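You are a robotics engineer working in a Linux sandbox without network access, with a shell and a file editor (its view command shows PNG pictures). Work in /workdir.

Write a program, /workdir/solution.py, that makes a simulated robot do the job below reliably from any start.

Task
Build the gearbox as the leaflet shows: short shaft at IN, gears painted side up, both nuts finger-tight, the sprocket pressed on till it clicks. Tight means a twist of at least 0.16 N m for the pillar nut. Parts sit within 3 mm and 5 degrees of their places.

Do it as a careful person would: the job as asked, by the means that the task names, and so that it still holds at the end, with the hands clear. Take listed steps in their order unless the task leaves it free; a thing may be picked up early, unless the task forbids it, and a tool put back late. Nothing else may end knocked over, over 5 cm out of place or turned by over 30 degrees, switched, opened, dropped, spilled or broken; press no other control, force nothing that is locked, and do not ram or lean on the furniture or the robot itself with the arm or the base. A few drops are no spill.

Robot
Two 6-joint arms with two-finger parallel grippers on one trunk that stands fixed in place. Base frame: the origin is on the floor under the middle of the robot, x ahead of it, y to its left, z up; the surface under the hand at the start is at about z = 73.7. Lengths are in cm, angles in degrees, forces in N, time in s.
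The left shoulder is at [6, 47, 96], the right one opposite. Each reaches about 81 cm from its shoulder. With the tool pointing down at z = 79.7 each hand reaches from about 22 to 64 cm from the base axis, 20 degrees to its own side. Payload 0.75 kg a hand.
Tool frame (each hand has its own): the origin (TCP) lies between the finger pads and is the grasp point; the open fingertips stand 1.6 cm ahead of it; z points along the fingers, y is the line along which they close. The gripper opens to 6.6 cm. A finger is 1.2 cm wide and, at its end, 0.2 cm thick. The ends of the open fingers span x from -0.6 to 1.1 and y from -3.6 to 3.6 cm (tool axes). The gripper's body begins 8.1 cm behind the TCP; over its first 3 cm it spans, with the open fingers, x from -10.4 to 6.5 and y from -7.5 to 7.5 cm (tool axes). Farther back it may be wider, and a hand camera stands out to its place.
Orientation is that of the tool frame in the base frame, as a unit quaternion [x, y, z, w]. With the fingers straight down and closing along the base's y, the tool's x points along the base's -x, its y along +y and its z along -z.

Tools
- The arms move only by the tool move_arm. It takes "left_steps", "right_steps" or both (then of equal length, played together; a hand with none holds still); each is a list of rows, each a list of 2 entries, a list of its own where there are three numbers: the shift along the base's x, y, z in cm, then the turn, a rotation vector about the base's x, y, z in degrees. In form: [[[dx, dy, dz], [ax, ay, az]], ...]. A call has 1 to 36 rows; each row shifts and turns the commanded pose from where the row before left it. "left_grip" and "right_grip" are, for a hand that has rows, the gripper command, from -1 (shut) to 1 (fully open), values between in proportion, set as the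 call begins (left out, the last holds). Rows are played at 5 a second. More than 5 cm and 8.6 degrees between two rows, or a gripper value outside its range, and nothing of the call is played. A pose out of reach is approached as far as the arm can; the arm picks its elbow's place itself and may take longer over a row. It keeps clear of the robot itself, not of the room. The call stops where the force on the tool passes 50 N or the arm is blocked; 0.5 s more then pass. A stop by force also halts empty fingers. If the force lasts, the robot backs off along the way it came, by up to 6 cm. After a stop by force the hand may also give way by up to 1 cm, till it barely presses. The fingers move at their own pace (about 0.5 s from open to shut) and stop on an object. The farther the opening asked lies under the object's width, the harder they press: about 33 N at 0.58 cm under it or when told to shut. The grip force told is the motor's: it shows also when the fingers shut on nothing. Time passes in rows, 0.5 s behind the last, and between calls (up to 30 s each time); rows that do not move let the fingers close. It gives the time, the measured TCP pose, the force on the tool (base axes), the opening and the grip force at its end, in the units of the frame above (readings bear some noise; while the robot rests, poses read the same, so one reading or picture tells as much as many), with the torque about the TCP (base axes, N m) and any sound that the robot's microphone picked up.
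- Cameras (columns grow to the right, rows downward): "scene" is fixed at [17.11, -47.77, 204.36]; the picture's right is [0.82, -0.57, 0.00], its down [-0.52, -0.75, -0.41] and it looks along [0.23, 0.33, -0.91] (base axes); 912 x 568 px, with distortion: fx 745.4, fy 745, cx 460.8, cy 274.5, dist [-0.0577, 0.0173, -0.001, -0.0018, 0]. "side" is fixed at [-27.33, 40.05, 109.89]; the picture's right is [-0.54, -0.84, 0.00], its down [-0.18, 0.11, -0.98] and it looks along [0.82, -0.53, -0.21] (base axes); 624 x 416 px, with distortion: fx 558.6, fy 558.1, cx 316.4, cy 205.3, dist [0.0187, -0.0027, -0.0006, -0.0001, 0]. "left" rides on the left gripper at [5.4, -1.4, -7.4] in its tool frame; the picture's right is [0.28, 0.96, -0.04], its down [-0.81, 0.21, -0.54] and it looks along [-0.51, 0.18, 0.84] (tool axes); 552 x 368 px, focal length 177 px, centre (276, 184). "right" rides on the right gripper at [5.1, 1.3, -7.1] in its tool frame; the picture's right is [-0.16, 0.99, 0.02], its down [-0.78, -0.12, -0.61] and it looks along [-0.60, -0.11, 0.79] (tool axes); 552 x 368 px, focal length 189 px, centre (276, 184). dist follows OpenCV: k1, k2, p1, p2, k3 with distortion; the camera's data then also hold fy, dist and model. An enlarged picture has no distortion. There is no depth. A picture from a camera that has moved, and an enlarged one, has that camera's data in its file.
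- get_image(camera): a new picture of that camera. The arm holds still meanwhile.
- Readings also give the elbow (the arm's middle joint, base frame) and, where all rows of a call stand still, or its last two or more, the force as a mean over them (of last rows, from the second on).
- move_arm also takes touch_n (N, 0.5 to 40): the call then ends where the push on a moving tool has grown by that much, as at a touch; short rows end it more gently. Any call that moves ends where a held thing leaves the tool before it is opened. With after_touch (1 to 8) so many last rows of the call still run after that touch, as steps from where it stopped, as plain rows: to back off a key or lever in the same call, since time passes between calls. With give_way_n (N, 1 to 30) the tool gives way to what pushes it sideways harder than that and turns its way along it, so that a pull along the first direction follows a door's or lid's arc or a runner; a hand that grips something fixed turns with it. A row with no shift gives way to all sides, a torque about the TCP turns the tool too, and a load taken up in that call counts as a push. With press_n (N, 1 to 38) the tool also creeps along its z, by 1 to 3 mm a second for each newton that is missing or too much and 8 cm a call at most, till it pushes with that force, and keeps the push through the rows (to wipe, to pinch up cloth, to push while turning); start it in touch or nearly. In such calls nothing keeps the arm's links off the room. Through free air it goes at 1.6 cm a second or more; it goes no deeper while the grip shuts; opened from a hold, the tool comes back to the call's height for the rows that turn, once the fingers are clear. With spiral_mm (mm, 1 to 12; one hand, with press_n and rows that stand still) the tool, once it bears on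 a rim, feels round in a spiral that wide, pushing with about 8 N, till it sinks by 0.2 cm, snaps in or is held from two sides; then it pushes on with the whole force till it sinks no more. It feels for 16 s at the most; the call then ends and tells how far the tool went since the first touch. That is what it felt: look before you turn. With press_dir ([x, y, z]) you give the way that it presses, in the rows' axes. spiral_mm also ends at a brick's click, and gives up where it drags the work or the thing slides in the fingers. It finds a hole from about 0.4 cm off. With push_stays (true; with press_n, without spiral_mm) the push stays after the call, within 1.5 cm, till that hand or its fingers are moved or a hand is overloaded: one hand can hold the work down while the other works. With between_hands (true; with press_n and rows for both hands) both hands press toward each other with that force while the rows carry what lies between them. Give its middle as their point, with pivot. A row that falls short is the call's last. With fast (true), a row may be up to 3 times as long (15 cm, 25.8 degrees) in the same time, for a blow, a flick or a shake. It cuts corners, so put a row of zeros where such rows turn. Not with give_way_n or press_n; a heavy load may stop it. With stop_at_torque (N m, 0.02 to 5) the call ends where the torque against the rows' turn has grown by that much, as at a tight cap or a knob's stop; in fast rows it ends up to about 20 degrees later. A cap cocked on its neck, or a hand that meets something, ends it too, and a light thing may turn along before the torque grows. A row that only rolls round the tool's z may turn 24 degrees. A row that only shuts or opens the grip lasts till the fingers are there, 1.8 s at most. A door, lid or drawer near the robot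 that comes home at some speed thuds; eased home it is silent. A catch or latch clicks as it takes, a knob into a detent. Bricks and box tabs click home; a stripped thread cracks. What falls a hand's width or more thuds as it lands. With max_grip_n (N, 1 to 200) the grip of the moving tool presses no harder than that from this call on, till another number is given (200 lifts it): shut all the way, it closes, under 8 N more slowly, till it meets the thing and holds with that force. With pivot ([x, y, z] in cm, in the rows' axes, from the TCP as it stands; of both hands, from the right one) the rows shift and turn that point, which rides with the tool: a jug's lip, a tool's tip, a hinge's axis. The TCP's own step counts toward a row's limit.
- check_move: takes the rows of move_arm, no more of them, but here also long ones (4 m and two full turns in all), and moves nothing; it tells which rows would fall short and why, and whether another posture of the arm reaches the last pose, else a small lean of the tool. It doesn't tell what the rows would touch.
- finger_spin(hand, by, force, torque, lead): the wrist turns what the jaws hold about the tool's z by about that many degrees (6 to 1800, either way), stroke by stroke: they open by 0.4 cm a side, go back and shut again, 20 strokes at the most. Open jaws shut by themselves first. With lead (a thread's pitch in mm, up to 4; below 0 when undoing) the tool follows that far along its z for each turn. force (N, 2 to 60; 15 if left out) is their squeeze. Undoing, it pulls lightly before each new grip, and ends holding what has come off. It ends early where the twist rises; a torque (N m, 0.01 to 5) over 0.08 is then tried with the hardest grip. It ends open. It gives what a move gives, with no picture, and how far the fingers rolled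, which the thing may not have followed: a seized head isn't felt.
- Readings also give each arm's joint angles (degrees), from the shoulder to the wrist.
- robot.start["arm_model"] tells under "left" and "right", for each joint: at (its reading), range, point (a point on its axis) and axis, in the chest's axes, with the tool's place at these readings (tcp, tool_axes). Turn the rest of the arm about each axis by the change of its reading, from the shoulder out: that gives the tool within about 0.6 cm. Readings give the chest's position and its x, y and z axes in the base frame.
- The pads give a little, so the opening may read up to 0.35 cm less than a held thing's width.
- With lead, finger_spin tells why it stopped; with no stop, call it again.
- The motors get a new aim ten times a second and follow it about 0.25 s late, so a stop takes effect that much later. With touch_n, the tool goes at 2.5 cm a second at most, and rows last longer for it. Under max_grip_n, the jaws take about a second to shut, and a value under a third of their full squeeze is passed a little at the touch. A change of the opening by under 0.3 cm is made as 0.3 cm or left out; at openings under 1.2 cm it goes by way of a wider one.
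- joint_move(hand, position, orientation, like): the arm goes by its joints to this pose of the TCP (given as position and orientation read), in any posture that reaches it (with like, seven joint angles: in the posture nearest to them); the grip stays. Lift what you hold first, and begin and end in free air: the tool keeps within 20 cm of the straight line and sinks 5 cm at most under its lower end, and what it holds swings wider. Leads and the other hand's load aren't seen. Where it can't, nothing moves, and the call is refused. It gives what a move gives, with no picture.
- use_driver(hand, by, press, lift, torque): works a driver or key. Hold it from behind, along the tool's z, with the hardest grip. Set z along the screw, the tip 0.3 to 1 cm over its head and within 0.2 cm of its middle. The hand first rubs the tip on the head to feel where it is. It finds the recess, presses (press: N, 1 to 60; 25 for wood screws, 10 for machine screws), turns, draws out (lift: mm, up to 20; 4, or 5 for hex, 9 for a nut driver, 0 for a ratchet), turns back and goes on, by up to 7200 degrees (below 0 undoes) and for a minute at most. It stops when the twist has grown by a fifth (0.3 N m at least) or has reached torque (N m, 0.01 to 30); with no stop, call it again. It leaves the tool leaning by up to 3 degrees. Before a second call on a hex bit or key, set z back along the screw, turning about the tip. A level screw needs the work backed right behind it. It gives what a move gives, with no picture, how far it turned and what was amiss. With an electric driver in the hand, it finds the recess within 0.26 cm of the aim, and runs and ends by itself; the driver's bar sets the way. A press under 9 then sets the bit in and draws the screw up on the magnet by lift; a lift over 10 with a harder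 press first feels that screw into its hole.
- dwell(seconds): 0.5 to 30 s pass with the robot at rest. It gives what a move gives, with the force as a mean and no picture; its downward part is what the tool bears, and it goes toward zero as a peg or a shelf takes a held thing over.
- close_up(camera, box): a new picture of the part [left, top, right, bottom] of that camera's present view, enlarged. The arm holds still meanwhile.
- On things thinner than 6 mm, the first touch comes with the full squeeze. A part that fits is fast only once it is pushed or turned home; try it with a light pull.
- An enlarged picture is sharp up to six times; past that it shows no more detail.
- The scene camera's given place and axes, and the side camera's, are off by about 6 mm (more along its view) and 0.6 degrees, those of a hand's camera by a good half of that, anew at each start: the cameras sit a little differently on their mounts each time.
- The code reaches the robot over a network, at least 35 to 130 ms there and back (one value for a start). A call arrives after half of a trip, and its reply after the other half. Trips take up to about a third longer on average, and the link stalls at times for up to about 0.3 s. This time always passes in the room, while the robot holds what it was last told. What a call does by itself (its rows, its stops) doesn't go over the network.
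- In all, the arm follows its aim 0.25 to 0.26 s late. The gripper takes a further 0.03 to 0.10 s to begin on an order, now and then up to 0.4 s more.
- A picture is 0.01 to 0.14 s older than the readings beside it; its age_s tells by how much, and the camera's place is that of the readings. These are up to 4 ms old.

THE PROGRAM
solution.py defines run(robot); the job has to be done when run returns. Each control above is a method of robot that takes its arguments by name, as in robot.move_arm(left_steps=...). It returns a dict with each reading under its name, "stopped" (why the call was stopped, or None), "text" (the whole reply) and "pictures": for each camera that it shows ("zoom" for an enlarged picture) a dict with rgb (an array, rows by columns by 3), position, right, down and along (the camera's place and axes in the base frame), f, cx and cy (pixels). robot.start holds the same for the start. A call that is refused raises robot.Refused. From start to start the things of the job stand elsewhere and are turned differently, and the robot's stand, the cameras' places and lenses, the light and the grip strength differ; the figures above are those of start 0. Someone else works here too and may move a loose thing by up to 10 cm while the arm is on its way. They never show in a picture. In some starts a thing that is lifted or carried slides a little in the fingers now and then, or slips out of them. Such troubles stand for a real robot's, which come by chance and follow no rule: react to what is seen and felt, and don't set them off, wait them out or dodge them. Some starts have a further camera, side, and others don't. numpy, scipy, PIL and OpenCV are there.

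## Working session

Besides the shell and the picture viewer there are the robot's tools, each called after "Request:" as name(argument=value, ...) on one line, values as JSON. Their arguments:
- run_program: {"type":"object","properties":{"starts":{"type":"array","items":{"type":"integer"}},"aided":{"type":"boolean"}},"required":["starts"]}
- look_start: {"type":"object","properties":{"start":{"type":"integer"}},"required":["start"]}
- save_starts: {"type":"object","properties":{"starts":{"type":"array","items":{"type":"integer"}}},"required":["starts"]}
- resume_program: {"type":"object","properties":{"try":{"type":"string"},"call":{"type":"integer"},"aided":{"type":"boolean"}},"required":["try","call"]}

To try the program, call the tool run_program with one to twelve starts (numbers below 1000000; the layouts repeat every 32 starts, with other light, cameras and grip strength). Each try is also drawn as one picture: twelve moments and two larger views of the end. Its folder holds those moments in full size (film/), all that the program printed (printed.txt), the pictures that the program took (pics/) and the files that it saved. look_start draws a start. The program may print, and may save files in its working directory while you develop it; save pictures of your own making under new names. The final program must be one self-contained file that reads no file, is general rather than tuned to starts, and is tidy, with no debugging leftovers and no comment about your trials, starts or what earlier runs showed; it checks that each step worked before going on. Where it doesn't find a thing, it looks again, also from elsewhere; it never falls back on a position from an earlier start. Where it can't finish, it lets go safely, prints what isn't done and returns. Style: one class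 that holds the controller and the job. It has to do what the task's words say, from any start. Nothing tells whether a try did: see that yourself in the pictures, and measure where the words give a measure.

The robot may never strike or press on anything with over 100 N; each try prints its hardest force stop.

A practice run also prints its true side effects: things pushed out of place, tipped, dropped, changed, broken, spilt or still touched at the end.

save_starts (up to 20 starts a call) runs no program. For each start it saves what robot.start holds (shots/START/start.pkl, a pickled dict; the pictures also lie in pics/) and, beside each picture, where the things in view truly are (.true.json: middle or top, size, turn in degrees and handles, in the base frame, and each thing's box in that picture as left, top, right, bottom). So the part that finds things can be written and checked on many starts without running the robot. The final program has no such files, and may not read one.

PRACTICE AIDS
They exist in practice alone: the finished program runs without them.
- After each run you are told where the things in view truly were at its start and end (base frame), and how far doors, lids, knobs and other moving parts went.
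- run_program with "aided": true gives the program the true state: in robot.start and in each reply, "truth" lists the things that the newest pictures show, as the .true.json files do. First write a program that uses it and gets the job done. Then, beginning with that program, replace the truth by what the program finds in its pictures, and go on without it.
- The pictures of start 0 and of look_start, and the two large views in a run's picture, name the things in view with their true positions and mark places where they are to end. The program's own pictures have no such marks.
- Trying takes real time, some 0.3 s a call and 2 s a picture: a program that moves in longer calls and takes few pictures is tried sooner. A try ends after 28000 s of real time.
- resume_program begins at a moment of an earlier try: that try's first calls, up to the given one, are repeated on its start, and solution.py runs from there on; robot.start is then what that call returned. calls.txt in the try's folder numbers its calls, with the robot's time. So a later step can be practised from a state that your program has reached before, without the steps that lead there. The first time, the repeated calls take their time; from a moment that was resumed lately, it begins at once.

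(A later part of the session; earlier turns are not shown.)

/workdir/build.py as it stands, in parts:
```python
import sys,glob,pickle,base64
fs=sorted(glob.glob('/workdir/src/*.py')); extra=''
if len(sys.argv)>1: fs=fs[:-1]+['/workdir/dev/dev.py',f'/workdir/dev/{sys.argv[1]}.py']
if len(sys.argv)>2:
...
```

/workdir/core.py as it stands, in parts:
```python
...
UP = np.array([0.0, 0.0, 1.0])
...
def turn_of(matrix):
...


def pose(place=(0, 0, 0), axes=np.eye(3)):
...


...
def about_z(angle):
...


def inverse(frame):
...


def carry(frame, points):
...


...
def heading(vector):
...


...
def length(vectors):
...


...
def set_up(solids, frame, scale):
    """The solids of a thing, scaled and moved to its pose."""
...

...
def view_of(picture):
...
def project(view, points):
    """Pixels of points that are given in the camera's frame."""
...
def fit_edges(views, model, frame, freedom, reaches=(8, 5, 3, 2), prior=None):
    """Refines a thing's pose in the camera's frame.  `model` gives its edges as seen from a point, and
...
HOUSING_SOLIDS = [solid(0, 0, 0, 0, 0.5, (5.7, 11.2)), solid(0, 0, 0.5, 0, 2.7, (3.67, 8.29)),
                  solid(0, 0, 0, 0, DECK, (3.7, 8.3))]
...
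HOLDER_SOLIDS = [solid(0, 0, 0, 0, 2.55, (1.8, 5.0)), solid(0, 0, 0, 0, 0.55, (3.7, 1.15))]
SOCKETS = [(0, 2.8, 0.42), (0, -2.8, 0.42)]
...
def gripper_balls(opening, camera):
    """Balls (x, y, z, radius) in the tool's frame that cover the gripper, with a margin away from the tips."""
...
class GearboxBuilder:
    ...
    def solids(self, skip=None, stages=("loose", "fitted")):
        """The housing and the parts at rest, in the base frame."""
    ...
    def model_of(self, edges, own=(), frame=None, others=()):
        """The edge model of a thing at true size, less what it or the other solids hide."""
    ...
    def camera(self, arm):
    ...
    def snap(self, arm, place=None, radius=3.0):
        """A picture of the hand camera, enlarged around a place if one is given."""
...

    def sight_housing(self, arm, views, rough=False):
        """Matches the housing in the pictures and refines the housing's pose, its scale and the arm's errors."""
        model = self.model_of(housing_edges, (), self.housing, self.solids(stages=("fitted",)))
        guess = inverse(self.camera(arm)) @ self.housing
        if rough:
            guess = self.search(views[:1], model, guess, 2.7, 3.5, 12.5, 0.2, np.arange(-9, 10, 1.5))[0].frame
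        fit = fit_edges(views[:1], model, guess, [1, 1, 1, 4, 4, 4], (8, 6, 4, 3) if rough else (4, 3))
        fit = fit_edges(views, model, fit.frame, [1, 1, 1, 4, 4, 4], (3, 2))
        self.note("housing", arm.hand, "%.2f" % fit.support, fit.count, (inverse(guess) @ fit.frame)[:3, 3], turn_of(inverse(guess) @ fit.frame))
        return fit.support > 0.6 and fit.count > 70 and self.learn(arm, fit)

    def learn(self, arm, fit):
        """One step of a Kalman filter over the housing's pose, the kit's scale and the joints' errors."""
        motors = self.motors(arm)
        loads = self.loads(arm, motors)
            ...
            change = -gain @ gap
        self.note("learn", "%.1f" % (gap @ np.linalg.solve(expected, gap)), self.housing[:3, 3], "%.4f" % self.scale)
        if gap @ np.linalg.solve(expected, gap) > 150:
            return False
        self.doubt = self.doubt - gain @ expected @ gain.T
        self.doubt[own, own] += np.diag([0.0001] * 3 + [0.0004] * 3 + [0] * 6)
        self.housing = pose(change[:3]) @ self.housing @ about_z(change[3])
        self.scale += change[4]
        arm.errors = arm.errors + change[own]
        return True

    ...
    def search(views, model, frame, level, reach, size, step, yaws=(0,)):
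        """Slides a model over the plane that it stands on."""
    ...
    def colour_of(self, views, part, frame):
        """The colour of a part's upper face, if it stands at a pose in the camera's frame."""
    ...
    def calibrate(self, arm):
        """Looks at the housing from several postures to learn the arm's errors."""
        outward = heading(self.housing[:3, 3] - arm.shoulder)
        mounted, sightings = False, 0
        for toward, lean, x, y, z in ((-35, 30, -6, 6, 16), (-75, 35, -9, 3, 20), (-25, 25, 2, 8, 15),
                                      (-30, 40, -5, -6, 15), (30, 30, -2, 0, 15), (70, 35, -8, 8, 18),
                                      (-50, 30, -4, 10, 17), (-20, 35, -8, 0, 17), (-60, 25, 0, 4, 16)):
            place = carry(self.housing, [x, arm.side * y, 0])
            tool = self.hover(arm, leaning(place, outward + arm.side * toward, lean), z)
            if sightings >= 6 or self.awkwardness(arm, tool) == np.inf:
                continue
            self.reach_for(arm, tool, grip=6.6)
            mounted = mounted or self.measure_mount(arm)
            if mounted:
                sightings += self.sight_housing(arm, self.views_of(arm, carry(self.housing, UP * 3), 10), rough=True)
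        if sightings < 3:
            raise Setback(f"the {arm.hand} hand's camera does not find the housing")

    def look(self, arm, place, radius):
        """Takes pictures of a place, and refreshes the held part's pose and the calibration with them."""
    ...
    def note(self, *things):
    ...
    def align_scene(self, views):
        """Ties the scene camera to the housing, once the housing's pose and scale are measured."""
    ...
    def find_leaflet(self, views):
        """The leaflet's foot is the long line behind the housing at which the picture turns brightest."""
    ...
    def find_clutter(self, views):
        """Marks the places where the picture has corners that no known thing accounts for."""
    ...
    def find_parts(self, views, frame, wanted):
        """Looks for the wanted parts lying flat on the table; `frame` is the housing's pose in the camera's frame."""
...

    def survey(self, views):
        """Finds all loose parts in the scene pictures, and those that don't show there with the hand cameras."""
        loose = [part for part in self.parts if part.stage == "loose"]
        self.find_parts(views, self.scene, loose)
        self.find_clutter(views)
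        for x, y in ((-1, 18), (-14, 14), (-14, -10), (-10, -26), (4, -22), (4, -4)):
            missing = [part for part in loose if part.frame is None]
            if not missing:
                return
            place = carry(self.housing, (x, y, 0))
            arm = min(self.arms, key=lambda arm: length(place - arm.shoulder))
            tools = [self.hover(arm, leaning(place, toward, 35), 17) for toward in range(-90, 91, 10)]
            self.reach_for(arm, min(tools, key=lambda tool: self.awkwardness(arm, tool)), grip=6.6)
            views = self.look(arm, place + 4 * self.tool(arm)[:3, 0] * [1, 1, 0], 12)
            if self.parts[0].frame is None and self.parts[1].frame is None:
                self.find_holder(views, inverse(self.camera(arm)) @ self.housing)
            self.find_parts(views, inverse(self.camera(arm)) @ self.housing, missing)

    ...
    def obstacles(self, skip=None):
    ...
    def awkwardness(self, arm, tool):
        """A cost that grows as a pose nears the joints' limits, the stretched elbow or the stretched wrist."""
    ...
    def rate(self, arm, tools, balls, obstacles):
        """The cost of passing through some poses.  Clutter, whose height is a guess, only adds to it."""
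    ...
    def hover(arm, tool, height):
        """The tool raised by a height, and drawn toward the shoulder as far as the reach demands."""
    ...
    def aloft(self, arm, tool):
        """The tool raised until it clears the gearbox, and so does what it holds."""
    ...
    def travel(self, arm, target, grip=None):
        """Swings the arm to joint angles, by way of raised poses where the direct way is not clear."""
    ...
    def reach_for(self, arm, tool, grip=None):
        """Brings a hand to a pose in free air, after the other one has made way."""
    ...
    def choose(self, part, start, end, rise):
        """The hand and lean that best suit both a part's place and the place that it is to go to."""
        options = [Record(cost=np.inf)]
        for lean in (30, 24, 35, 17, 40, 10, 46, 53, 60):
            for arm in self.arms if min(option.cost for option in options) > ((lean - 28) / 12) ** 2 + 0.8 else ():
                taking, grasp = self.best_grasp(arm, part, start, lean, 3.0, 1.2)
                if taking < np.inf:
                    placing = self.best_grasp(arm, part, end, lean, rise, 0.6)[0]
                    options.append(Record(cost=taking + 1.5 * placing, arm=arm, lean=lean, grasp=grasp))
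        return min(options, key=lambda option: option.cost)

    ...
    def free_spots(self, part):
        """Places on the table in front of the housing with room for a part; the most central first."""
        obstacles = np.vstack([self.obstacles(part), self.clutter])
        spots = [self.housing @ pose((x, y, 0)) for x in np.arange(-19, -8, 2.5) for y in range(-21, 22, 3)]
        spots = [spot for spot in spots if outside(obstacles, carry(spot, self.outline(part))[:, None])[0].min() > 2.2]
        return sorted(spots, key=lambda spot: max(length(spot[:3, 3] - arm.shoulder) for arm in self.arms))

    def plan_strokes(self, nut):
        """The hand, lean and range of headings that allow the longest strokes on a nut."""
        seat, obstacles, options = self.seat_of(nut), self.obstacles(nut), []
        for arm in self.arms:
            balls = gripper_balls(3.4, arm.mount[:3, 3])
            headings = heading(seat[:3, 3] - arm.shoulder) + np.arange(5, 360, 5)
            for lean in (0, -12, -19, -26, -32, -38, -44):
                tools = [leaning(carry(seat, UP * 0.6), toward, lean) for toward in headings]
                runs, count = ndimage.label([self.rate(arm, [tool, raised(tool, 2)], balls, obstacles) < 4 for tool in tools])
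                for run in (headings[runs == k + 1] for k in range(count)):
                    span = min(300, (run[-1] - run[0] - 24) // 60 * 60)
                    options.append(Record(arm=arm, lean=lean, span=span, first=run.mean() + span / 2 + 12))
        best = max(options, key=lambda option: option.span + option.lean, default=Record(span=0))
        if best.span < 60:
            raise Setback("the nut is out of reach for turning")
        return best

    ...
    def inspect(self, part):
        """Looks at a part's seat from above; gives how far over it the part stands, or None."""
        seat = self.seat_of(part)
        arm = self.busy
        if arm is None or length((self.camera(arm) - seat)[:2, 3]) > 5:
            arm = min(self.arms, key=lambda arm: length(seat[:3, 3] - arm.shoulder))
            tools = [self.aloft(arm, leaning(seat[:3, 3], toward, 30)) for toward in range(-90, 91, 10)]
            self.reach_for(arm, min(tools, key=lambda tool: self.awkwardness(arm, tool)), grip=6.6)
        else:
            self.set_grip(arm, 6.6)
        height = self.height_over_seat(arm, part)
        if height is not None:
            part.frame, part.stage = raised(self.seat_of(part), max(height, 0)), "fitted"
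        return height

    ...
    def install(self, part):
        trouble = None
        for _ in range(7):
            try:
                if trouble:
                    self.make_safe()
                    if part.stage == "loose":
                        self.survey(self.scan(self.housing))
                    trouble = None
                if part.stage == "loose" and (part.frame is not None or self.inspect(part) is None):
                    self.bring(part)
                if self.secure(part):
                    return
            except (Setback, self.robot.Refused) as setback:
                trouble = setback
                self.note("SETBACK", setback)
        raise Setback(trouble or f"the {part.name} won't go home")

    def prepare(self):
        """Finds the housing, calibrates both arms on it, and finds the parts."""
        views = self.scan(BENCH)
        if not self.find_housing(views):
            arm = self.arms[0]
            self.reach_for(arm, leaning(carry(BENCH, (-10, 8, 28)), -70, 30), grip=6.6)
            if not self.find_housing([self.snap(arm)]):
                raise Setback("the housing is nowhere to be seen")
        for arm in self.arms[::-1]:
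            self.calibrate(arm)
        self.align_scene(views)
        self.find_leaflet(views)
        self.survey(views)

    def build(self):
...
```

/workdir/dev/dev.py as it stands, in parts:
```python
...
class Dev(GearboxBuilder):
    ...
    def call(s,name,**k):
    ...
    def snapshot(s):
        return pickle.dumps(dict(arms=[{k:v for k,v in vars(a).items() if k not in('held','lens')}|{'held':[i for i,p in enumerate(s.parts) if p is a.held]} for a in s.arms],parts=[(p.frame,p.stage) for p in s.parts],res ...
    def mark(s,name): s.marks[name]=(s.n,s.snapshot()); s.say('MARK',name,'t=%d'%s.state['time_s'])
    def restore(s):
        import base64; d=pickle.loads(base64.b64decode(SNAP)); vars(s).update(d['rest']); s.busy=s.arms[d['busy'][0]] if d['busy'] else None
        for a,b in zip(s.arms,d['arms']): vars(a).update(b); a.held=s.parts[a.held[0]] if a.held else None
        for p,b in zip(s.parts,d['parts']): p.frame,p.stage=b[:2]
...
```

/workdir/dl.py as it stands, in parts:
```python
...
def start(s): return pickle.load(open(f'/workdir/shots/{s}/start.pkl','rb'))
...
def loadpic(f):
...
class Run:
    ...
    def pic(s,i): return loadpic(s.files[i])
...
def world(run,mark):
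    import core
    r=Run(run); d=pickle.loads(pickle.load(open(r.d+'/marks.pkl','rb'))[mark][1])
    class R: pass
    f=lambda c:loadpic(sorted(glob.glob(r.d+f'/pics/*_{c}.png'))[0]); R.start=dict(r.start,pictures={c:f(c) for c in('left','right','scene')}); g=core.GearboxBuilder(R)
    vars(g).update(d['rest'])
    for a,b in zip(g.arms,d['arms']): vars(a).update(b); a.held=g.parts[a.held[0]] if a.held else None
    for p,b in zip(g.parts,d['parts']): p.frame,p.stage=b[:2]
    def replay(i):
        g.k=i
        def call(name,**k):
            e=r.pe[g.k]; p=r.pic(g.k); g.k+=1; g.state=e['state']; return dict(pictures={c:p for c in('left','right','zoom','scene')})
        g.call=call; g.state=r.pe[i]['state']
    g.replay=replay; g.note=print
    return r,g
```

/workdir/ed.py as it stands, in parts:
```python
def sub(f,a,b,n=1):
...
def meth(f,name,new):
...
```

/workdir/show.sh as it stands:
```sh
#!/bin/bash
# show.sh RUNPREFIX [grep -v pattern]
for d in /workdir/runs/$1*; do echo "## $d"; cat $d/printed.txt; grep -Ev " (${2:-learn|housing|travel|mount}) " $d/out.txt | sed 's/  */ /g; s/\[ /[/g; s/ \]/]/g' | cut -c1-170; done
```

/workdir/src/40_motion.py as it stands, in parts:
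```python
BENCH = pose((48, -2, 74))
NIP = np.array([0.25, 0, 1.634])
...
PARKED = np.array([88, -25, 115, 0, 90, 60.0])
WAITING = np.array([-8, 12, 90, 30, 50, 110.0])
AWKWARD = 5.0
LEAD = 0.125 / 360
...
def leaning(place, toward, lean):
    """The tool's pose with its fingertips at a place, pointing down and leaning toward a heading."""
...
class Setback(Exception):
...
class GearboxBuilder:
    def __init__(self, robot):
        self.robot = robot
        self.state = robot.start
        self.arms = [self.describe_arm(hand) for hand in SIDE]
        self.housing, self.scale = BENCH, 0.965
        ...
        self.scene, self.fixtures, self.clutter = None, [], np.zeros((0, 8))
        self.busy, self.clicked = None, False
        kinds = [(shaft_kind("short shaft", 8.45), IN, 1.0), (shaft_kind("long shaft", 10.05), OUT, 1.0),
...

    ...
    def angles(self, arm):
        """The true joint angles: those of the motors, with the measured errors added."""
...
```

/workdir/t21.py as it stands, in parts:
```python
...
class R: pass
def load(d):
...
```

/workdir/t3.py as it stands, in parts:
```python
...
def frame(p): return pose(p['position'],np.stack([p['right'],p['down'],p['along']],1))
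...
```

View /workdir/tmp/a.png

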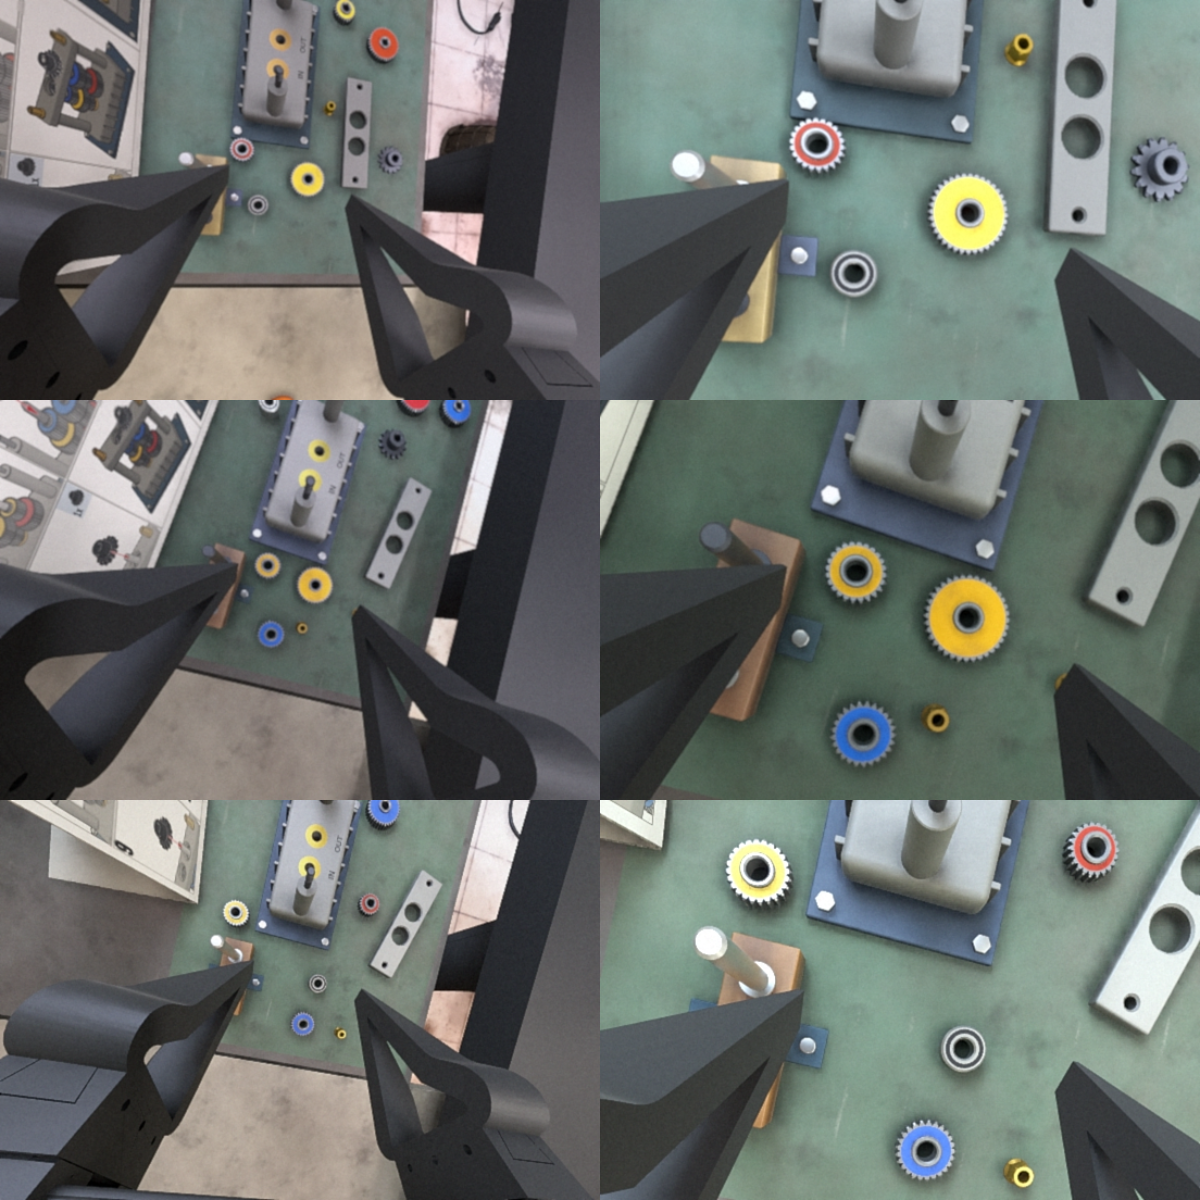

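```bash
cd /workdir && cat t25.py t21.py | head -70; ls runs
```

```text
from t21 import *
ims=[]
for d in sys.argv[1:] or ['007_start0']+['008_start%d'%k for k in(1,5,8,10,14,18)]:
    r,g,views,T=load('/workdir/runs/'+d); t=time.time(); out=[]; g.note=lambda *a:out.append(' '.join(map(str,a[1:])).replace(' gear',''))
    g.truly=lambda p,F:'%.1f'%min([length(F[:2,3]-q['centre'][:2]) for q in T if q['name']==NM.get(p.name,p.name)]+[99])
    g.find_housing(views); g.find_holder(views,g.scene); g.find_leaflet(views); t1=time.time(); g.find_parts(views,g.scene,g.parts); t2=time.time(); g.find_clutter(views)
    print(d,'%.0f %.0f'%(t1-t,t2-t1),[g.truly(p,p.frame) for p in g.parts[:2] if p.frame is not None],' | '.join(out),len(g.clutter))
    pl=plan_of(views,g.scene@pose([-2,-10,0]),(26,42),.14); im=pl.image.copy(); P=carry(g.housing@pose([-2,-10,0]),pl.grid)
    for S,c in((np.vstack([g.solids(),*g.fixtures]),(0,255,0)),(g.clutter,(255,0,0))):
        if len(S): im[abs(np.min([outside(s[None],P[...,None,:])[0][...,0] for s in S],0))<.09]=c
    ims.append(im[::-1,::-1,::-1].astype(np.uint8))
mont(ims[-6:],3,'tmp/a.png')
from dl import *
import core,time,sys; from core import *
class R: pass
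def load(d):
    r=Run(d); R.start=dict(r.start,pictures={c:loadpic(r.d+f'/pics/000_{c}.png') for c in('left','right','scene')}); g=GearboxBuilder(R)
    idx=[i for i,e in enumerate(r.pe) if e['args'].get('camera')=='scene']; return r,g,[view_of(r.pic(i)) for i in idx[1:]],r.pe[idx[0]]['truth']
NM={'bearing':'ball bearing','plate':'bearing plate','nut':'pillar nut','sprocket':'chain sprocket'}
if __name__=='__main__':
  for d in ['007_start0']+['008_start%d'%k for k in(1,5,8,10,14,18)]:
    r,g,views,T=load('/workdir/runs/'+d); cam=views[0].frame; t=time.time()
    m=g.model_of(housing_edges,HOUSING_SOLIDS)
    res=[g.search(views,m,inverse(cam)@pose([x,y,74]),2.7,15,12.5,0.25,np.arange(-24,25,3)) for x in(48,) for y in(-20,0,20)]
    F,sc=max(res,key=lambda r:r[1]); F,sc2=g.search(views,m,F,2.7,2,12.5,0.15,np.arange(-3,4,1))
    fit=fit_edges(views,m,F,[1,1,5,.001,.001,5],(5,4,3,2)); H=cam@fit.frame
    print(d,len(views),[round(float(r[1]),2) for r in res],'%.2f %.2f'%(sc2,fit.support),(cam@F)[:3,3],H[:3,3],heading(H[:3,0]),time.time()-t); H=cam@F
    mh=g.model_of(holder_edges,HOLDER_SOLIDS)
    res=[g.search(views,mh,F@pose([0,y,0]),2.5,18,6,0.15,(-4,0,4)) for y in(-20,20)]; print('  holder',[(round(float(s),2),(inverse(F)@f)[:2,3]) for f,s in res])
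    out={}
    for x in np.arange(-16,17,16)-2:
      for y in np.arange(-40,25,16):
        plan=plan_of(views,F@pose([x,y,1.2]),11,0.08); inner=(abs(plan.grid)<=8).all(-1)
        for p in [g.parts[i] for i in(2,3,4,5,6,7,8,11,13)]:
            model=g.model_of(p.edges,p.solids); S=0
            for yaw in np.arange(0,p.period or 1,5):
                rows=model(carry(about_z(-yaw),plan.eye+UP*1.2)); rows=np.hstack([carry(about_z(yaw),rows[:,:3])-UP*1.2,carry(about_z(yaw),rows[:,3:6]),rows[:,6:]])
                S=np.maximum(S,match_edges(plan,rows))
            pk=(S==ndimage.maximum_filter(S,21))&inner&(S>.25)
            out.setdefault(p.name,[]).extend((float(s),carry(H,q+[x,y,0])) for s,q in zip(S[pk],plan.grid[pk]))
    for n,c in out.items():
        c.sort(key=lambda c:-c[0]); f=lambda q:([t['name'] for t in T if length(q[:2]-t['centre'][:2])<2.6]+['-'])[0]
        print('  ',n,[('%.2f'%s,'OK' if f(q)==NM.get(n,n) else f(q)) for s,q in c[:4]])
    print(time.time()-t)
003_start0
004_start0
005_start0
005_start1
006_start0
006_start14
006_start3
007_start0
008_start1
008_start10
008_start14
008_start18
008_start5
008_start8
009_start0
009_start1
009_start10
009_start14
009_start18
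009_start5
009_start8
010_start0
011_start0
012_start5
013_start0
013_start10
013_start14
013_start5
014_start10
015_start10
016_start10
017_start10
018_start10
019_start10
020_start0
020_start10
020_start14
020_start5
```

```bash
cd /workdir && cat > t26.py <<'E'
from t21 import *
for d in ['007_start0']+['008_start%d'%k for k in(1,5,8,10,14,18)]+['020_start14']:
    if d[:3]=='020':
        r=Run(d); R.start=dict(r.start,pictures={c:loadpic(r.d+f'/pics/000_{c}.png') for c in('left','right','scene')}); g=GearboxBuilder(R); whole=view_of(R.start['pictures']['scene']); views=[whole]
    else:
        r,g,views,T=load('/workdir/runs/'+d); whole=view_of(r.pic([i for i,e in enumerate(r.pe) if e['args'].get('camera')=='scene'][0]))
    t=time.time(); m=g.model_of(housing_edges,HOUSING_SOLIDS); tb=inverse(whole.frame)@BENCH
    res=sorted([g.search([whole],m,tb@pose((x,y,0)),2.7,12,12.5,0.3,range(-44,45,4))[0] for x in(-10,14) for y in(-48,-24,0,24,48)],key=lambda m:-m.score)
    F=g.search(views,m,res[0].frame,2.7,3,12.5,.15,range(-3,4))[0]; H=whole.frame@F.frame
    print(d,[round(float(q.score),2) for q in res[:4]],'%.2f'%F.score,H[:3,3],'%.0f'%heading(H[:3,0]),'%.1f s'%(time.time()-t)); t=time.time()
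    mh=g.model_of(holder_edges,HOLDER_SOLIDS)
    res=sorted([q for y in(-22,22) for q in g.search(views,mh,F.frame@pose([0,y,0]),2.5,14,6,0.12,(-3,0,3))],key=lambda m:-m.score)
    print('    holder',[(round(float(q.score),2),(inverse(F.frame)@q.frame)[:2,3]) for q in res[:3]],'%.1f s'%(time.time()-t))
E
python3 t26.py
```

```text
007_start0 [0.59, 0.28, 0.28, 0.26] 0.70 [52.53 -0.67 74.  ] 8 5.0 s
    holder [(0.6, array([ 7.08, 18.4 ])), (0.26, array([-5.88, 11.68])), (0.24, array([ 6.84, 12.88]))] 0.4 s
008_start1 [0.56, 0.29, 0.26, 0.25] 0.48 [ 48.18 -20.98  74.  ] -12 5.5 s
    holder [(0.39, array([ 7.44, 18.88])), (0.2, array([9.48, 8.2 ])), (0.19, array([  0.  , -12.52]))] 0.4 s
008_start5 [0.59, 0.3, 0.28, 0.28] 0.59 [44.6 -1.4 74. ] 1 5.3 s
    holder [(0.57, array([ 7.32, 18.64])), (0.26, array([-4.68, 11.68])), (0.25, array([-4.8 , 17.08]))] 0.5 s
008_start8 [0.58, 0.56, 0.27, 0.26] 0.81 [50.  -8.9 74. ] -11 5.3 s
    holder [(0.81, array([ 6.72, 18.52])), (0.29, array([ 6.72, 20.2 ])), (0.29, array([ 10.8, -24.4]))] 0.4 s
008_start10 [0.43, 0.27, 0.27, 0.22] 0.57 [48.8  2.8 74. ] 3 4.8 s
    holder [(0.34, array([ 7.8 , 18.88])), (0.25, array([ -2.4 , -13.72])), (0.24, array([ -2.4 , -19.24]))] 0.4 s
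008_start14 [0.58, 0.29, 0.25, 0.24] 0.69 [53.72  2.32 74.  ] -13 5.3 s
    holder [(0.5, array([ 6.84, 18.88])), (0.23, array([  3.12, -28.48])), (0.22, array([  2.76, -22.96]))] 0.5 s
008_start18 [0.53, 0.27, 0.26, 0.24] 0.56 [51.8 -0.5 74. ] -11 5.3 s
    holder [(0.49, array([ 7.08, 18.28])), (0.24, array([ -7.8 , -23.92])), (0.23, array([ -7.8 , -29.56]))] 0.5 s
020_start14 [0.52, 0.24, 0.24, 0.22] 0.46 [56.73 42.18 74.  ] 33 5.3 s
    holder [(0.26, array([  1.92, -28.84])), (0.26, array([  2.28, -23.44])), (0.23, array([  2.16, -13.48]))] 0.2 s
```

```bash
cd /workdir && python3 - <<'E'
from ed import *
sub('45','''        arm.errors = arm.errors + change[own]
''','''        for each, errors in zip(self.arms, change[5:].reshape(2, -1)):
            each.errors = each.errors + errors
''')
sub('45','''        if sightings < 3:
            raise Setback(f"the {arm.hand} hand's camera does not find the housing")
''','''        return sightings >= 3
''')
meth('45','sight_housing','''
    def sight_housing(self, arm, views, rough=False):
        """Matches the housing in the pictures and refines the housing's pose, its scale and the arm's errors."""
        model = self.model_of(housing_edges, (), self.housing, self.solids(stages=("fitted",)))
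        guess = inverse(self.camera(arm)) @ self.housing
        if rough:
            guess = self.search(views[:1], model, guess, 2.7, 3.5, 12.5, 0.2, np.arange(-9, 10, 1.5))[0].frame
        fit = fit_edges(views[:1], model, guess, [1, 1, 1, 4, 4, 4], (8, 6, 4, 3) if rough else (5, 4, 3))
        fit = fit_edges(views, model, fit.frame, [1, 1, 1, 4, 4, 4], (3, 2))
        self.note("housing", arm.hand, "%.2f" % fit.support, fit.count, (inverse(guess) @ fit.frame)[:3, 3], turn_of(inverse(guess) @ fit.frame))
        if fit.count > 200 and fit.support <= 0.6 and not rough:
            return self.sight_housing(arm, views, rough=True)
        return fit.count > 70 and fit.support > 0.6 and self.learn(arm, fit)
''')
meth('47','scan','''
    def park(self):
        for arm in sorted(self.arms, key=lambda arm: arm is not self.busy):
            if np.abs(self.angles(arm) - PARKED).max() > 10:
                self.travel(arm, PARKED)
        self.busy = None

    def scan(self):
        """Parks the arms and takes enlarged scene pictures of the table around the housing."""
        self.park()
        whole = view_of(self.robot.start["pictures"]["scene"])
        size = np.array(whole.masked.shape[::-1])
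        table = np.mgrid[-27:24, -48:42, :1].reshape(3, -1).T
        pixels = project(whole, carry(inverse(whole.frame) @ self.housing, table))
        corners = [size * index * 2 // 9 for index in np.ndindex(4, 4)]
        boxes = [np.r_[corner, corner + size // 3].tolist() for corner in corners
                 if (np.abs(pixels - corner - size / 6) < size / 7).all(1).any()]
        return [view_of(self.call("close_up", camera="scene", box=box)["pictures"]["zoom"]) for box in boxes]

    def peer(self, place, height):
        """Brings a hand camera high over a place, with the fingers behind it; gives the arm."""
        options = []
        for arm in self.able:
            balls = gripper_balls(6.6, arm.mount[:3, 3]) + [0, 0, 0, 1]
            for toward in range(0, 360, 10):
                tool = self.hover(arm, leaning(place - 3 * about_z(toward)[:3, 0], toward, 32), height)
                away = length((carry(tool, NIP) - place)[:2])
                options.append((self.rate(arm, [tool], balls, self.obstacles()) + 0.2 * away, arm, tool))
        _, arm, tool = min(options, key=lambda option: option[0])
        self.reach_for(arm, tool, grip=6.6)
        return arm
''')
meth('47','find_housing','''
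    def find_housing(self):
        """Looks for the housing with the scene camera, and failing that with each hand's camera."""
        model = self.model_of(housing_edges, HOUSING_SOLIDS)
        self.park()
        for arm in (None, *self.arms):
            if arm:
                self.reach_for(arm, leaning(carry(BENCH, (-8, 16 * arm.side, 28)), -60 * arm.side, 35), grip=6.6)
            view = self.snap(arm) if arm else view_of(self.call("get_image", camera="scene")["pictures"]["scene"])
            table = inverse(view.frame) @ BENCH
            best = max((self.search([view], model, table @ pose((x, y, 0)), 2.7, 12, 12.5, 0.3, range(-48, 49, 4))[0]
                        for x in (-10, 14) for y in range(-48, 49, 24)), key=lambda match: match.score)
            self.note("scene housing", "%.2f" % best.score, (view.frame @ best.frame)[:3, 3])
            if best.score > 0.34:
                self.housing = view.frame @ best.frame
                return
        raise Setback("the housing is nowhere to be seen")
''')
meth('47','find_holder','''
    def holder_matches(self, views, frame):
        model = self.model_of(holder_edges, HOLDER_SOLIDS)
        found = [self.search(views, model, frame @ pose((0, y, 0)), 2.5, 14, 6, 0.12, (-3, 0, 3)) for y in (-22, 22)]
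        return sorted(sum(found, []), key=lambda match: -match.score)

    def find_shafts(self, views, frame):
        """Finds the holder, and tells its shafts apart by their heights and by the short one being the darker."""
        best = self.holder_matches(views, frame)[0]
        fit = fit_edges(views, self.model_of(holder_edges, HOLDER_SOLIDS), best.frame, [1, 1, 0.2, 0.001, 0.001, 3], (4, 3, 2))
        sockets = [fit.frame @ pose(np.multiply(socket, self.scale)) for socket in SOCKETS]

        def likeness(order):
            shapes = [self.search(views, self.model_of(shaft.edges, shaft.solids), socket, shaft.height * self.scale,
                                  0.25, 5, 0.06)[0].score for shaft, socket in zip(self.parts, order)]
            dark, light = (self.colour_of(views, shaft, socket).sum() for shaft, socket in zip(self.parts, order))
            self.note("holder", best.score, fit.support, shapes, dark, light)
            return sum(shapes) + 0.5 * (light - dark) / (light + dark + 1)

        if best.score > 0.4 and fit.support > 0.55:
            self.fixtures.append(set_up(HOLDER_SOLIDS, self.housing @ inverse(frame) @ fit.frame, self.scale))
            for shaft, socket in zip(self.parts, max(sockets, sockets[::-1], key=likeness)):
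                shaft.frame = self.housing @ inverse(frame) @ socket
        else:
            self.note("no holder", best.score, fit.support)

    def find_holder(self, views):
        """Has a hand camera look at the likeliest places of the holder, then at the rest of the table."""
        likely = [(inverse(self.scene) @ match.frame)[:3, 3] for match in self.holder_matches(views, self.scene)[:2]]
        for place in carry(self.housing, likely + LOOKOUTS):
            arm = self.peer(place, 17)
            self.find_shafts(self.look(arm, place + 3 * UP, 8), inverse(self.camera(arm)) @ self.housing)
            if self.parts[0].frame is not None:
                return
        raise Setback("the shafts are nowhere to be seen")
''')
meth('47','survey','''
    def survey(self, views):
        """Finds all loose parts in the scene pictures, and those that don't show there with the hand cameras."""
        loose = [part for part in self.parts if part.stage == "loose"]
        self.find_parts(views, self.scene, loose)
        self.find_clutter(views)
        for place in carry(self.housing, LOOKOUTS):
            missing = [part for part in loose if part.frame is None]
            if missing:
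                arm = self.peer(place, 17)
                self.find_parts(self.look(arm, place, 12), inverse(self.camera(arm)) @ self.housing, missing)
''')
meth('70','prepare','''
    def prepare(self):
        """Finds the housing, calibrates the arms on it, and finds the parts."""
        self.find_housing()
        views = self.scan()
        self.able = [arm for arm in self.arms[::-1]
                     if length(self.housing[:3, 3] - arm.shoulder) < 92 and self.calibrate(arm)]
        if not self.able:
            raise Setback("the hand cameras don't find the housing")
        self.align_scene(views)
        self.find_leaflet(views)
        self.find_holder(views)
        self.survey(views)
''')
sub('70','self.scan(self.housing)','self.scan()')
sub('70','''            arm = min(self.arms, key=lambda arm: length(seat[:3, 3] - arm.shoulder))
            tools = [self.aloft(arm, leaning(seat[:3, 3], toward, 30)) for toward in range(-90, 91, 10)]
            self.reach_for(arm, min(tools, key=lambda tool: self.awkwardness(arm, tool)), grip=6.6)
''','''            arm = self.peer(carry(self.housing, part.seat * [1, 1, 0]), 14)
''')
sub('50','for arm in self.arms if min(option','for arm in self.able if min(option')
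sub('50','''        for arm in self.arms:
            balls = gripper_balls(3.4''','''        for arm in self.able:
            balls = gripper_balls(3.4''')
sub('50','arm.shoulder) for arm in self.arms))','arm.shoulder) for arm in self.able))')
sub('40','self.busy, self.clicked = None, False','self.able, self.busy, self.clicked = [], None, False')
sub('40','AWKWARD =','LOOKOUTS = [(4, 18, 0), (-12, 18, 0), (-14, 0, 0), (-12, -22, 0), (4, -22, 0), (7, -2, 0)]\nAWKWARD =')
sub('dev/dev.py',"busy=[i for","able=[i for i,a in enumerate(s.arms) if any(a is b for b in s.able)],busy=[i for")
sub('dev/dev.py',"if d['busy'] else None","if d['busy'] else None; s.able=[s.arms[i] for i in d['able'][::-1]]")
sub('dl.py',"vars(g).update(d['rest'])","vars(g).update(d['rest']); g.able=[g.arms[i] for i in d.get('able',[0,1])[::-1]]")
E
python3 build.py full
```

```text
(no output)
```

Request:
run_program(starts=[0,5,10,14], aided=true)

```text
start 0: the program ran to its end; ended at 1350 s after 839 calls; force stops 0; side effects: none; picture: runs/022_start0/film.png
truly, at the start (base frame, cm): short shaft middle [57.1, 19.8, 78.1], turned -83.0 degrees; long shaft middle [57.8, 14.6, 78.9], turned -83.0 degrees; small red gear middle [55.0, 10.4, 74.4], turned 148.0 degrees; large red gear middle [38.1, -11.3, 74.4], turned -75.0 degrees; large yellow gear middle [45.5, 12.2, 74.4], turned 136.0 degrees; small yellow gear middle [45.2, -13.9, 74.4], turned -45.0 degrees; small blue gear middle [62.2, -22.5, 74.4], turned -50.0 degrees; large blue gear middle [44.7, -24.5, 74.4], turned -99.0 degrees; ball bearing middle [51.4, 17.2, 74.4], turned 104.0 degrees; ball bearing middle [53.8, -30.3, 74.4], turned 38.0 degrees; bearing plate middle [39.6, 3.8, 74.3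], turned -81.0 degrees; pillar nut middle [59.9, -16.9, 74.4], turned 128.0 degrees; pillar nut middle [44.4, 1.1, 74.4], turned 175.0 degrees; chain sprocket middle [33.0, 6.0, 74.4], turned 137.0 degrees; oil pipe middle [43.1, -43.2, 76.8], turned -83.0 degrees; tappet bucket middle [47.7, -41.4, 75.1], turned -36.0 degrees
truly, at the end (base frame, cm): short shaft middle [52.6, -0.1, 78.7], turned -87.0 degrees; long shaft middle [53.2, -4.0, 79.4], turned -77.0 degrees; small red gear middle [52.6, -0.1, 77.7], turned 169.0 degrees; large red gear middle [53.1, -4.0, 77.7], turned -114.0 degrees; large yellow gear middle [52.6, -0.1, 79.0], turned 166.0 degrees; small yellow gear middle [53.2, -4.0, 79.0], turned -45.0 degrees; small blue gear middle [52.7, -0.1, 80.4], turned -5.0 degrees; large blue gear middle [53.2, -4.0, 80.4], turned -179.0 degrees; ball bearing middle [52.6, -0.1, 81.6], turned 120.0 degrees; ball bearing middle [53.1, -4.0, 81.6], turned 157.0 degrees; bearing plate middle [52.9, -2.0, 82.2], turned -83.0 degrees; pillar nut middle [53.8, -9.0, 83.4], turned 6.0 degrees; pillar nut middle [52.0, 4.9, 83.4], turned -20.0 degrees; chain sprocket middle [53.2, -4.0, 83.6], turned 111.0 degrees; tappet bucket middle [64.1, -45.6, 75.1], turned -31.0 degrees; spark plug boot middle [59.0, 53.2, 74.6], turned -54.0 degrees

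start 5: the program ran to its end; ended at 1119 s after 654 calls; force stops 0; side effects: none; picture: runs/022_start5/film.png
truly, at the start (base frame, cm): short shaft middle [50.8, 14.5, 78.5], turned -90.0 degrees; long shaft middle [50.8, 20.1, 79.3], turned -90.0 degrees; small red gear middle [43.9, -16.8, 74.6], turned -157.0 degrees; large red gear middle [32.3, -20.0, 74.6], turned 18.0 degrees; large yellow gear middle [38.9, 13.3, 74.6], turned 30.0 degrees; small yellow gear middle [45.9, 12.8, 74.6], turned -86.0 degrees; small blue gear middle [42.8, 21.5, 74.6], turned -72.0 degrees; large blue gear middle [24.8, -21.2, 74.6], turned -69.0 degrees; ball bearing middle [39.4, -26.7, 74.6], turned -25.0 degrees; ball bearing middle [52.3, -8.7, 74.6], turned 3.0 degrees; bearing plate middle [28.7, 1.7, 74.5], turned 81.0 degrees; pillar nut middle [38.9, 19.6, 74.6], turned 46.0 degrees; pillar nut middle [31.3, 15.4, 74.6], turned 60.0 degrees; chain sprocket middle [33.3, -11.6, 74.7], turned 173.0 degrees; tappet bucket middle [36.5, -35.0, 75.2], turned -49.0 degrees; gearbox leaflet middle [67.9, 2.9, 86.2], turned -92.0 degrees
truly, at the end (base frame, cm): short shaft middle [43.8, 0.9, 79.1], turned -88.0 degrees; long shaft middle [43.8, -3.3, 79.9], turned -83.0 degrees; small red gear middle [43.8, 1.0, 78.1], turned -178.0 degrees; large red gear middle [43.8, -3.3, 78.1], turned -37.0 degrees; large yellow gear middle [43.8, 0.9, 79.5], turned 35.0 degrees; small yellow gear middle [43.8, -3.3, 79.5], turned -116.0 degrees; small blue gear middle [43.8, 0.9, 80.9], turned -61.0 degrees; large blue gear middle [43.8, -3.3, 80.9], turned -144.0 degrees; ball bearing middle [43.8, 0.9, 82.2], turned -140.0 degrees; ball bearing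 middle [43.8, -3.3, 82.2], turned 8.0 degrees; bearing plate middle [43.9, -1.2, 82.8], turned 90.0 degrees; pillar nut middle [43.8, -8.6, 84.1], turned -8.0 degrees; pillar nut middle [43.8, 6.2, 84.1], turned 11.0 degrees; chain sprocket middle [43.8, -3.3, 84.3], turned 154.0 degrees; valve gear leaflet middle [73.0, -57.6, 86.2], turned -100.0 degrees; tappet bucket middle [51.1, -44.2, 75.2], turned -132.0 degrees

start 10: the program ran to its end; ended at 1046 s after 604 calls; force stops 0; side effects: none; picture: runs/022_start10/film.png
truly, at the start (base frame, cm): short shaft middle [54.6, 22.9, 78.9], turned -89.0 degrees; long shaft middle [54.7, 17.3, 79.7], turned -89.0 degrees; small red gear middle [37.8, 4.1, 75.0], turned 8.0 degrees; large red gear middle [47.0, -23.3, 75.0], turned -142.0 degrees; large yellow gear middle [47.4, -13.2, 75.0], turned -22.0 degrees; small yellow gear middle [56.4, 11.3, 75.0], turned -5.0 degrees; small blue gear middle [43.3, 24.4, 75.0], turned 42.0 degrees; large blue gear middle [39.4, -10.0, 75.0], turned -132.0 degrees; ball bearing middle [56.9, -9.6, 75.0], turned -3.0 degrees; ball bearing middle [42.6, 17.9, 75.0], turned 72.0 degrees; bearing plate middle [31.1, 5.3, 74.9], turned -105.0 degrees; pillar nut middle [37.0, 24.6, 75.0], turned 59.0 degrees; pillar nut middle [58.3, -20.1, 75.0], turned -178.0 degrees; chain sprocket middle [29.6, -32.1, 75.1], turned -38.0 degrees; oil pipe middle [34.0, -38.5, 77.4], turned -89.0 degrees; tappet bucket middle [40.7, -35.7, 75.6], turned -37.0 degrees
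truly, at the end (base frame, cm): short shaft middle [48.0, 3.5, 79.5], turned -99.0 degrees; long shaft middle [48.1, -0.7, 80.3], turned -92.0 degrees; small red gear middle [48.0, 3.5, 78.5], turned 8.0 degrees; large red gear middle [48.1, -0.7, 78.5], turned 178.0 degrees; large yellow gear middle [48.0, 3.5, 79.9], turned -42.0 degrees; small yellow gear middle [48.1, -0.7, 79.9], turned -34.0 degrees; small blue gear middle [48.0, 3.5, 81.3], turned 72.0 degrees; large blue gear middle [48.1, -0.7, 81.3], turned 173.0 degrees; ball bearing middle [48.1, -0.7, 82.7], turned 17.0 degrees; ball bearing middle [48.0, 3.5, 82.7], turned 102.0 degrees; bearing plate middle [48.0, 1.4, 83.2], turned -88.0 degrees; pillar nut middle [47.9, 8.8, 84.5], turned -120.0 degrees; pillar nut middle [48.3, -6.0, 84.5], turned 87.0 degrees; chain sprocket middle [48.1, -0.7, 84.7], turned 144.0 degrees; tappet bucket middle [55.0, -43.3, 75.6], turned -71.0 degrees; valve gear leaflet middle [76.9, -60.7, 86.7], turned -102.0 degrees

start 14: the program ran to its end; ended at 728 s after 531 calls; force stops 0; side effects: none; picture: runs/022_start14/film.png
truly, at the start (base frame, cm): short shaft middle [63.6, 21.9, 78.7], turned -102.0 degrees; long shaft middle [62.4, 16.6, 79.5], turned -102.0 degrees; small red gear middle [52.6, 16.8, 74.9], turned -54.0 degrees; large red gear middle [44.7, -13.8, 74.9], turned 50.0 degrees; large yellow gear middle [49.7, -23.6, 74.9], turned -132.0 degrees; small yellow gear middle [59.2, -7.6, 74.9], turned -23.0 degrees; small blue gear middle [49.8, 25.0, 74.9], turned -107.0 degrees; large blue gear middle [30.6, -10.8, 74.9], turned 123.0 degrees; ball bearing middle [55.8, -30.1, 74.9], turned -77.0 degrees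; ball bearing middle [42.3, -1.7, 74.9], turned -22.0 degrees; bearing plate middle [34.6, 6.3, 74.8], turned -108.0 degrees; pillar nut middle [36.3, 27.0, 74.9], turned 52.0 degrees; pillar nut middle [59.3, 4.7, 74.9], turned 33.0 degrees; chain sprocket middle [44.8, 10.1, 75.0], turned -118.0 degrees; oil pipe middle [29.2, -32.9, 77.7], turned -102.0 degrees; tappet bucket middle [38.3, -30.1, 75.6], turned -76.0 degrees
truly, at the end (base frame, cm): short shaft middle [52.7, 4.6, 79.3], turned -127.0 degrees; long shaft middle [51.8, 0.6, 80.1], turned -117.0 degrees; small red gear middle [52.7, 4.6, 78.3], turned -58.0 degrees; large red gear middle [51.8, 0.6, 78.3], turned 6.0 degrees; large yellow gear middle [52.7, 4.6, 79.7], turned -31.0 degrees; small yellow gear middle [51.8, 0.6, 79.7], turned -4.0 degrees; small blue gear middle [52.7, 4.6, 81.0], turned -96.0 degrees; large blue gear middle [51.8, 0.6, 81.0], turned 58.0 degrees; ball bearing middle [55.8, -30.1, 74.9], turned -77.0 degrees; ball bearing middle [52.6, 4.6, 83.1], turned -16.0 degrees; bearing plate middle [34.6, 6.3, 74.8], turned -108.0 degrees; pillar nut middle [36.3, 27.0, 74.9], turned 52.0 degrees; pillar nut middle [59.3, 4.7, 74.9], turned 33.0 degrees; chain sprocket middle [44.8, 10.1, 75.0], turned -118.0 degrees; orange plug lead middle [65.6, 57.0, 74.6]; spark plug boot middle [78.5, 57.5, 75.1], turned -77.0 degrees
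Stopped, as the bearing won't go home. Not done: bearing, bearing, plate, nut, nut, sprocket.
```

```bash
cd /workdir; cp -r src tmp/src_v2; ./show.sh 022_start14 'learn|travel|found|housing|mount' | sed -n '/MARK p8/,$p' | head -60
```

```text
317 p141 MARK p8 t=441
317 p141 ===== bearing left 30 1.6
321 p143 spot bearing 0.97 1.00 132 [42.11 -1.37 74.21] [-0.02 -0.03 0.08]
324 p145 spot bearing 0.97 0.98 132 [42.08 -1.36 74.27] [-0.04 0.01 0.06]
330 p145 at grasp [0.08 0.1 -0.02] [-0.11 -0.07 0.19 0.21 -0.05 -0.65]
331 p145 gripped 2.61 2.73
334 p147 hold 0.82 0.83 220 [0.01 -0. -0.02] [-0.01 0.01 -0.08] [-0.21 0.57 -0.21] TRUE [0.2 -0.4 -0.] y-22 t0
339 p149 hold 0.87 0.87 220 [0. -0. -0.] [-0. 0.02 -0.05] [-0.15 0.69 -0.15] TRUE [0.1 -0.5 0.1] y-17 t0
342 p151 hold 0.87 0.87 220 [-0. 0. 0.] [-0. 0.01 -0.04] [-0.15 0.5 -0.15] TRUE [0.1 -0.5 0.1] y-17 t0
342 p151 lined [0.07 0.07 0.4] [-0.1 -0.12 0.33]
343 p151 stuck [0.23 -0.11 -0.21]
344 p151 entered [0.11 0.01 -0.23] TRUE [0.1 -0.4 0.1] y-17 t0
348 p153 hold 0.88 0.87 220 [0. 0. -0.] [-0. 0.01 -0.05] [-0.09 0.52 -0.08] TRUE [0.1 -0.5 0.1] y-17 t0
348 p153 lined [-0. 0.05 0.46] [-0.1 -0.18 0.01]
349 p153 stuck [0.09 -0.16 -0.22]
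350 p153 entered [0.15 -0.04 -0.23] TRUE [0.2 -0.5 0.1] y-17 t1
354 p155 hold 0.88 0.88 220 [-0. 0. 0.01] [-0.01 0. -0.11] [-0.27 -0.03 -0.26] TRUE [0.1 -0.4 0.1] y-18 t0
357 p155 lined [0. -0.03 0.4] [-0.25 -0.2 -0.19]
358 p155 stuck [0.03 -0.25 -0.05]
359 p155 entered [0.11 -0.03 -0.07] TRUE [0.1 -0.5 0.1] y-18 t2
363 p157 hold 0.85 0.85 220 [-0. 0.01 0.02] [-0. -0.04 -0.03] [-0.2 -1.98 -0.19] TRUE [0.1 -0.5 0.1] y-18 t3
364 p157 lined [-0.02 -0.03 0.3] [0.17 0.16 -0.02]
365 p157 stuck [0.06 -0.26 -0.25]
366 p157 entered [0.07 -0.11 -0.27] TRUE [0.1 -0.4 0.1] y-18 t2
370 p159 hold 0.85 0.87 220 [-0. 0. 0.] [0. -0.03 0.03] [-0. -2.08 -0.] TRUE [0.1 -0.5 0.1] y-18 t3
371 p159 lined [-0.08 -0.04 0.24] [-0.01 0.05 0.]
372 p159 stuck [0.03 -0.29 -0.26]
373 p159 entered [-0.01 -0.15 -0.25] TRUE [0.1 -0.4 0.1] y-18 t2
377 p161 hold 0.85 0.87 220 [0. 0. 0.] [-0. -0.04 -0.01] [-0.1 -2.41 -0.1] TRUE [0.1 -0.5 0.2] y-18 t3
378 p161 lined [0.03 0.03 0.28] [0.1 -0.2 0.04]
379 p161 stuck [0.16 -0.15 -0.24]
380 p161 entered [0.16 -0.02 -0.25] TRUE [0.2 -0.4 0.1] y-18 t3
381 p161 SETBACK the bearing won't start
381 p161 MARK safe381 t=519
405 p175 ===== bearing left 30 1.6
409 p177 spot bearing 0.98 1.00 132 [41.95 -1.55 74.21] [-0. 0.02 0.11]
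412 p179 spot bearing 0.97 1.00 132 [41.95 -1.58 74.26] [-0. -0.03 0.05]
416 p179 at grasp [-0.04 -0.06 -0.05] [-0.14 -0.11 0.36 0.45 -0.2 -0.84]
417 p179 gripped 2.58 2.73
420 p181 hold 0.81 0.82 219 [-0.02 -0. 0.01] [-0. 0.01 -0.05] [-0.11 0.41 -0.11] TRUE [0.1 -0.3 -0.] y-23 t1
425 p183 hold 0.88 0.88 219 [0. -0. -0.] [-0. 0.01 -0.01] [-0.02 0.5 -0.02] TRUE [0.1 -0.5 0.1] y-18 t0
428 p185 hold 0.87 0.87 219 [0. 0. -0.] [-0. 0.01 -0.02] [-0.01 0.66 -0.01] TRUE [0.1 -0.5 0.1] y-18 t0
431 p185 lined [0.04 -0.05 0.36] [-0.12 -0.23 0.03]
432 p185 stuck [0.11 -0.23 -0.27]
433 p185 entered [0.01 -0.03 -0.36] TRUE [0.1 -0.5 0.1] y-18 t0
434 p185 push 4 [0.04 -0.19 1.26] [0.9, 0.3, 11.5] 2.58 TRUE [0.2 -0.4 0.1] y-18 t1
435 p185 push 7 [0.05 -0.07 1.] [-4.5, 3.5, 15.7] 2.58 TRUE [0.1 -0.5 0.2] y-18 t0
436 p185 push 10 [-0.01 0.01 0.57] [-0.3, 0.2, 17.5] 2.61 TRUE [0.1 -0.4 0.6] y-19 t0
437 p185 push 13 [-0.09 0.17 -0.49] [2.9, -1.0, 19.9] 2.55 TRUE [0.1 -0.5 1.5] y-26 t1
438 p185 down [-0.04 0.17 -0.44]
443 p187 seen bearing 0.98 132 [0.01 0.04 0.9] TRUE [0.2 -0.5 0.1] y-26 t1
446 p187 at grasp [0.13 0.03 0.01] [-0.43 -0.22 0.4 0.58 -0.48 -1.14]
447 p187 gripped 2.61 2.73
448 p187 push 4 [0.06 -0.06 0.94] [1.1, -1.1, 11.9] 2.61 TRUE [0.1 -0.5 0.1] y-26 t1
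449 p187 push 7 [0.05 -0.06 0.91] [-6.0, 4.1, 17.1] 2.61 TRUE [0.1 -0.5 0.2] y-26 t1
450 p187 push 10 [-0.01 0.02 0.41] [-1.4, 0.7, 19.3] 2.61 TRUE [0.1 -0.5 0.7] y-26 t0
451 p187 push 13 [-0.06 0.13 -0.43] [3.8, -2.7, 21.5] 2.58 TRUE [0.2 -0.4 1.5] y-26 t1
452 p187 down [-0.04 0.13 -0.36]
457 p189 seen bearing 0.94 132 [0.01 0.01 0.88] TRUE [0.1 -0.4 0.1] y-26 t0
460 p189 at grasp [-0.1 -0.1 -0.07] [-0.43 -0.19 0.22 0.19 -0.23 -0.65]
```

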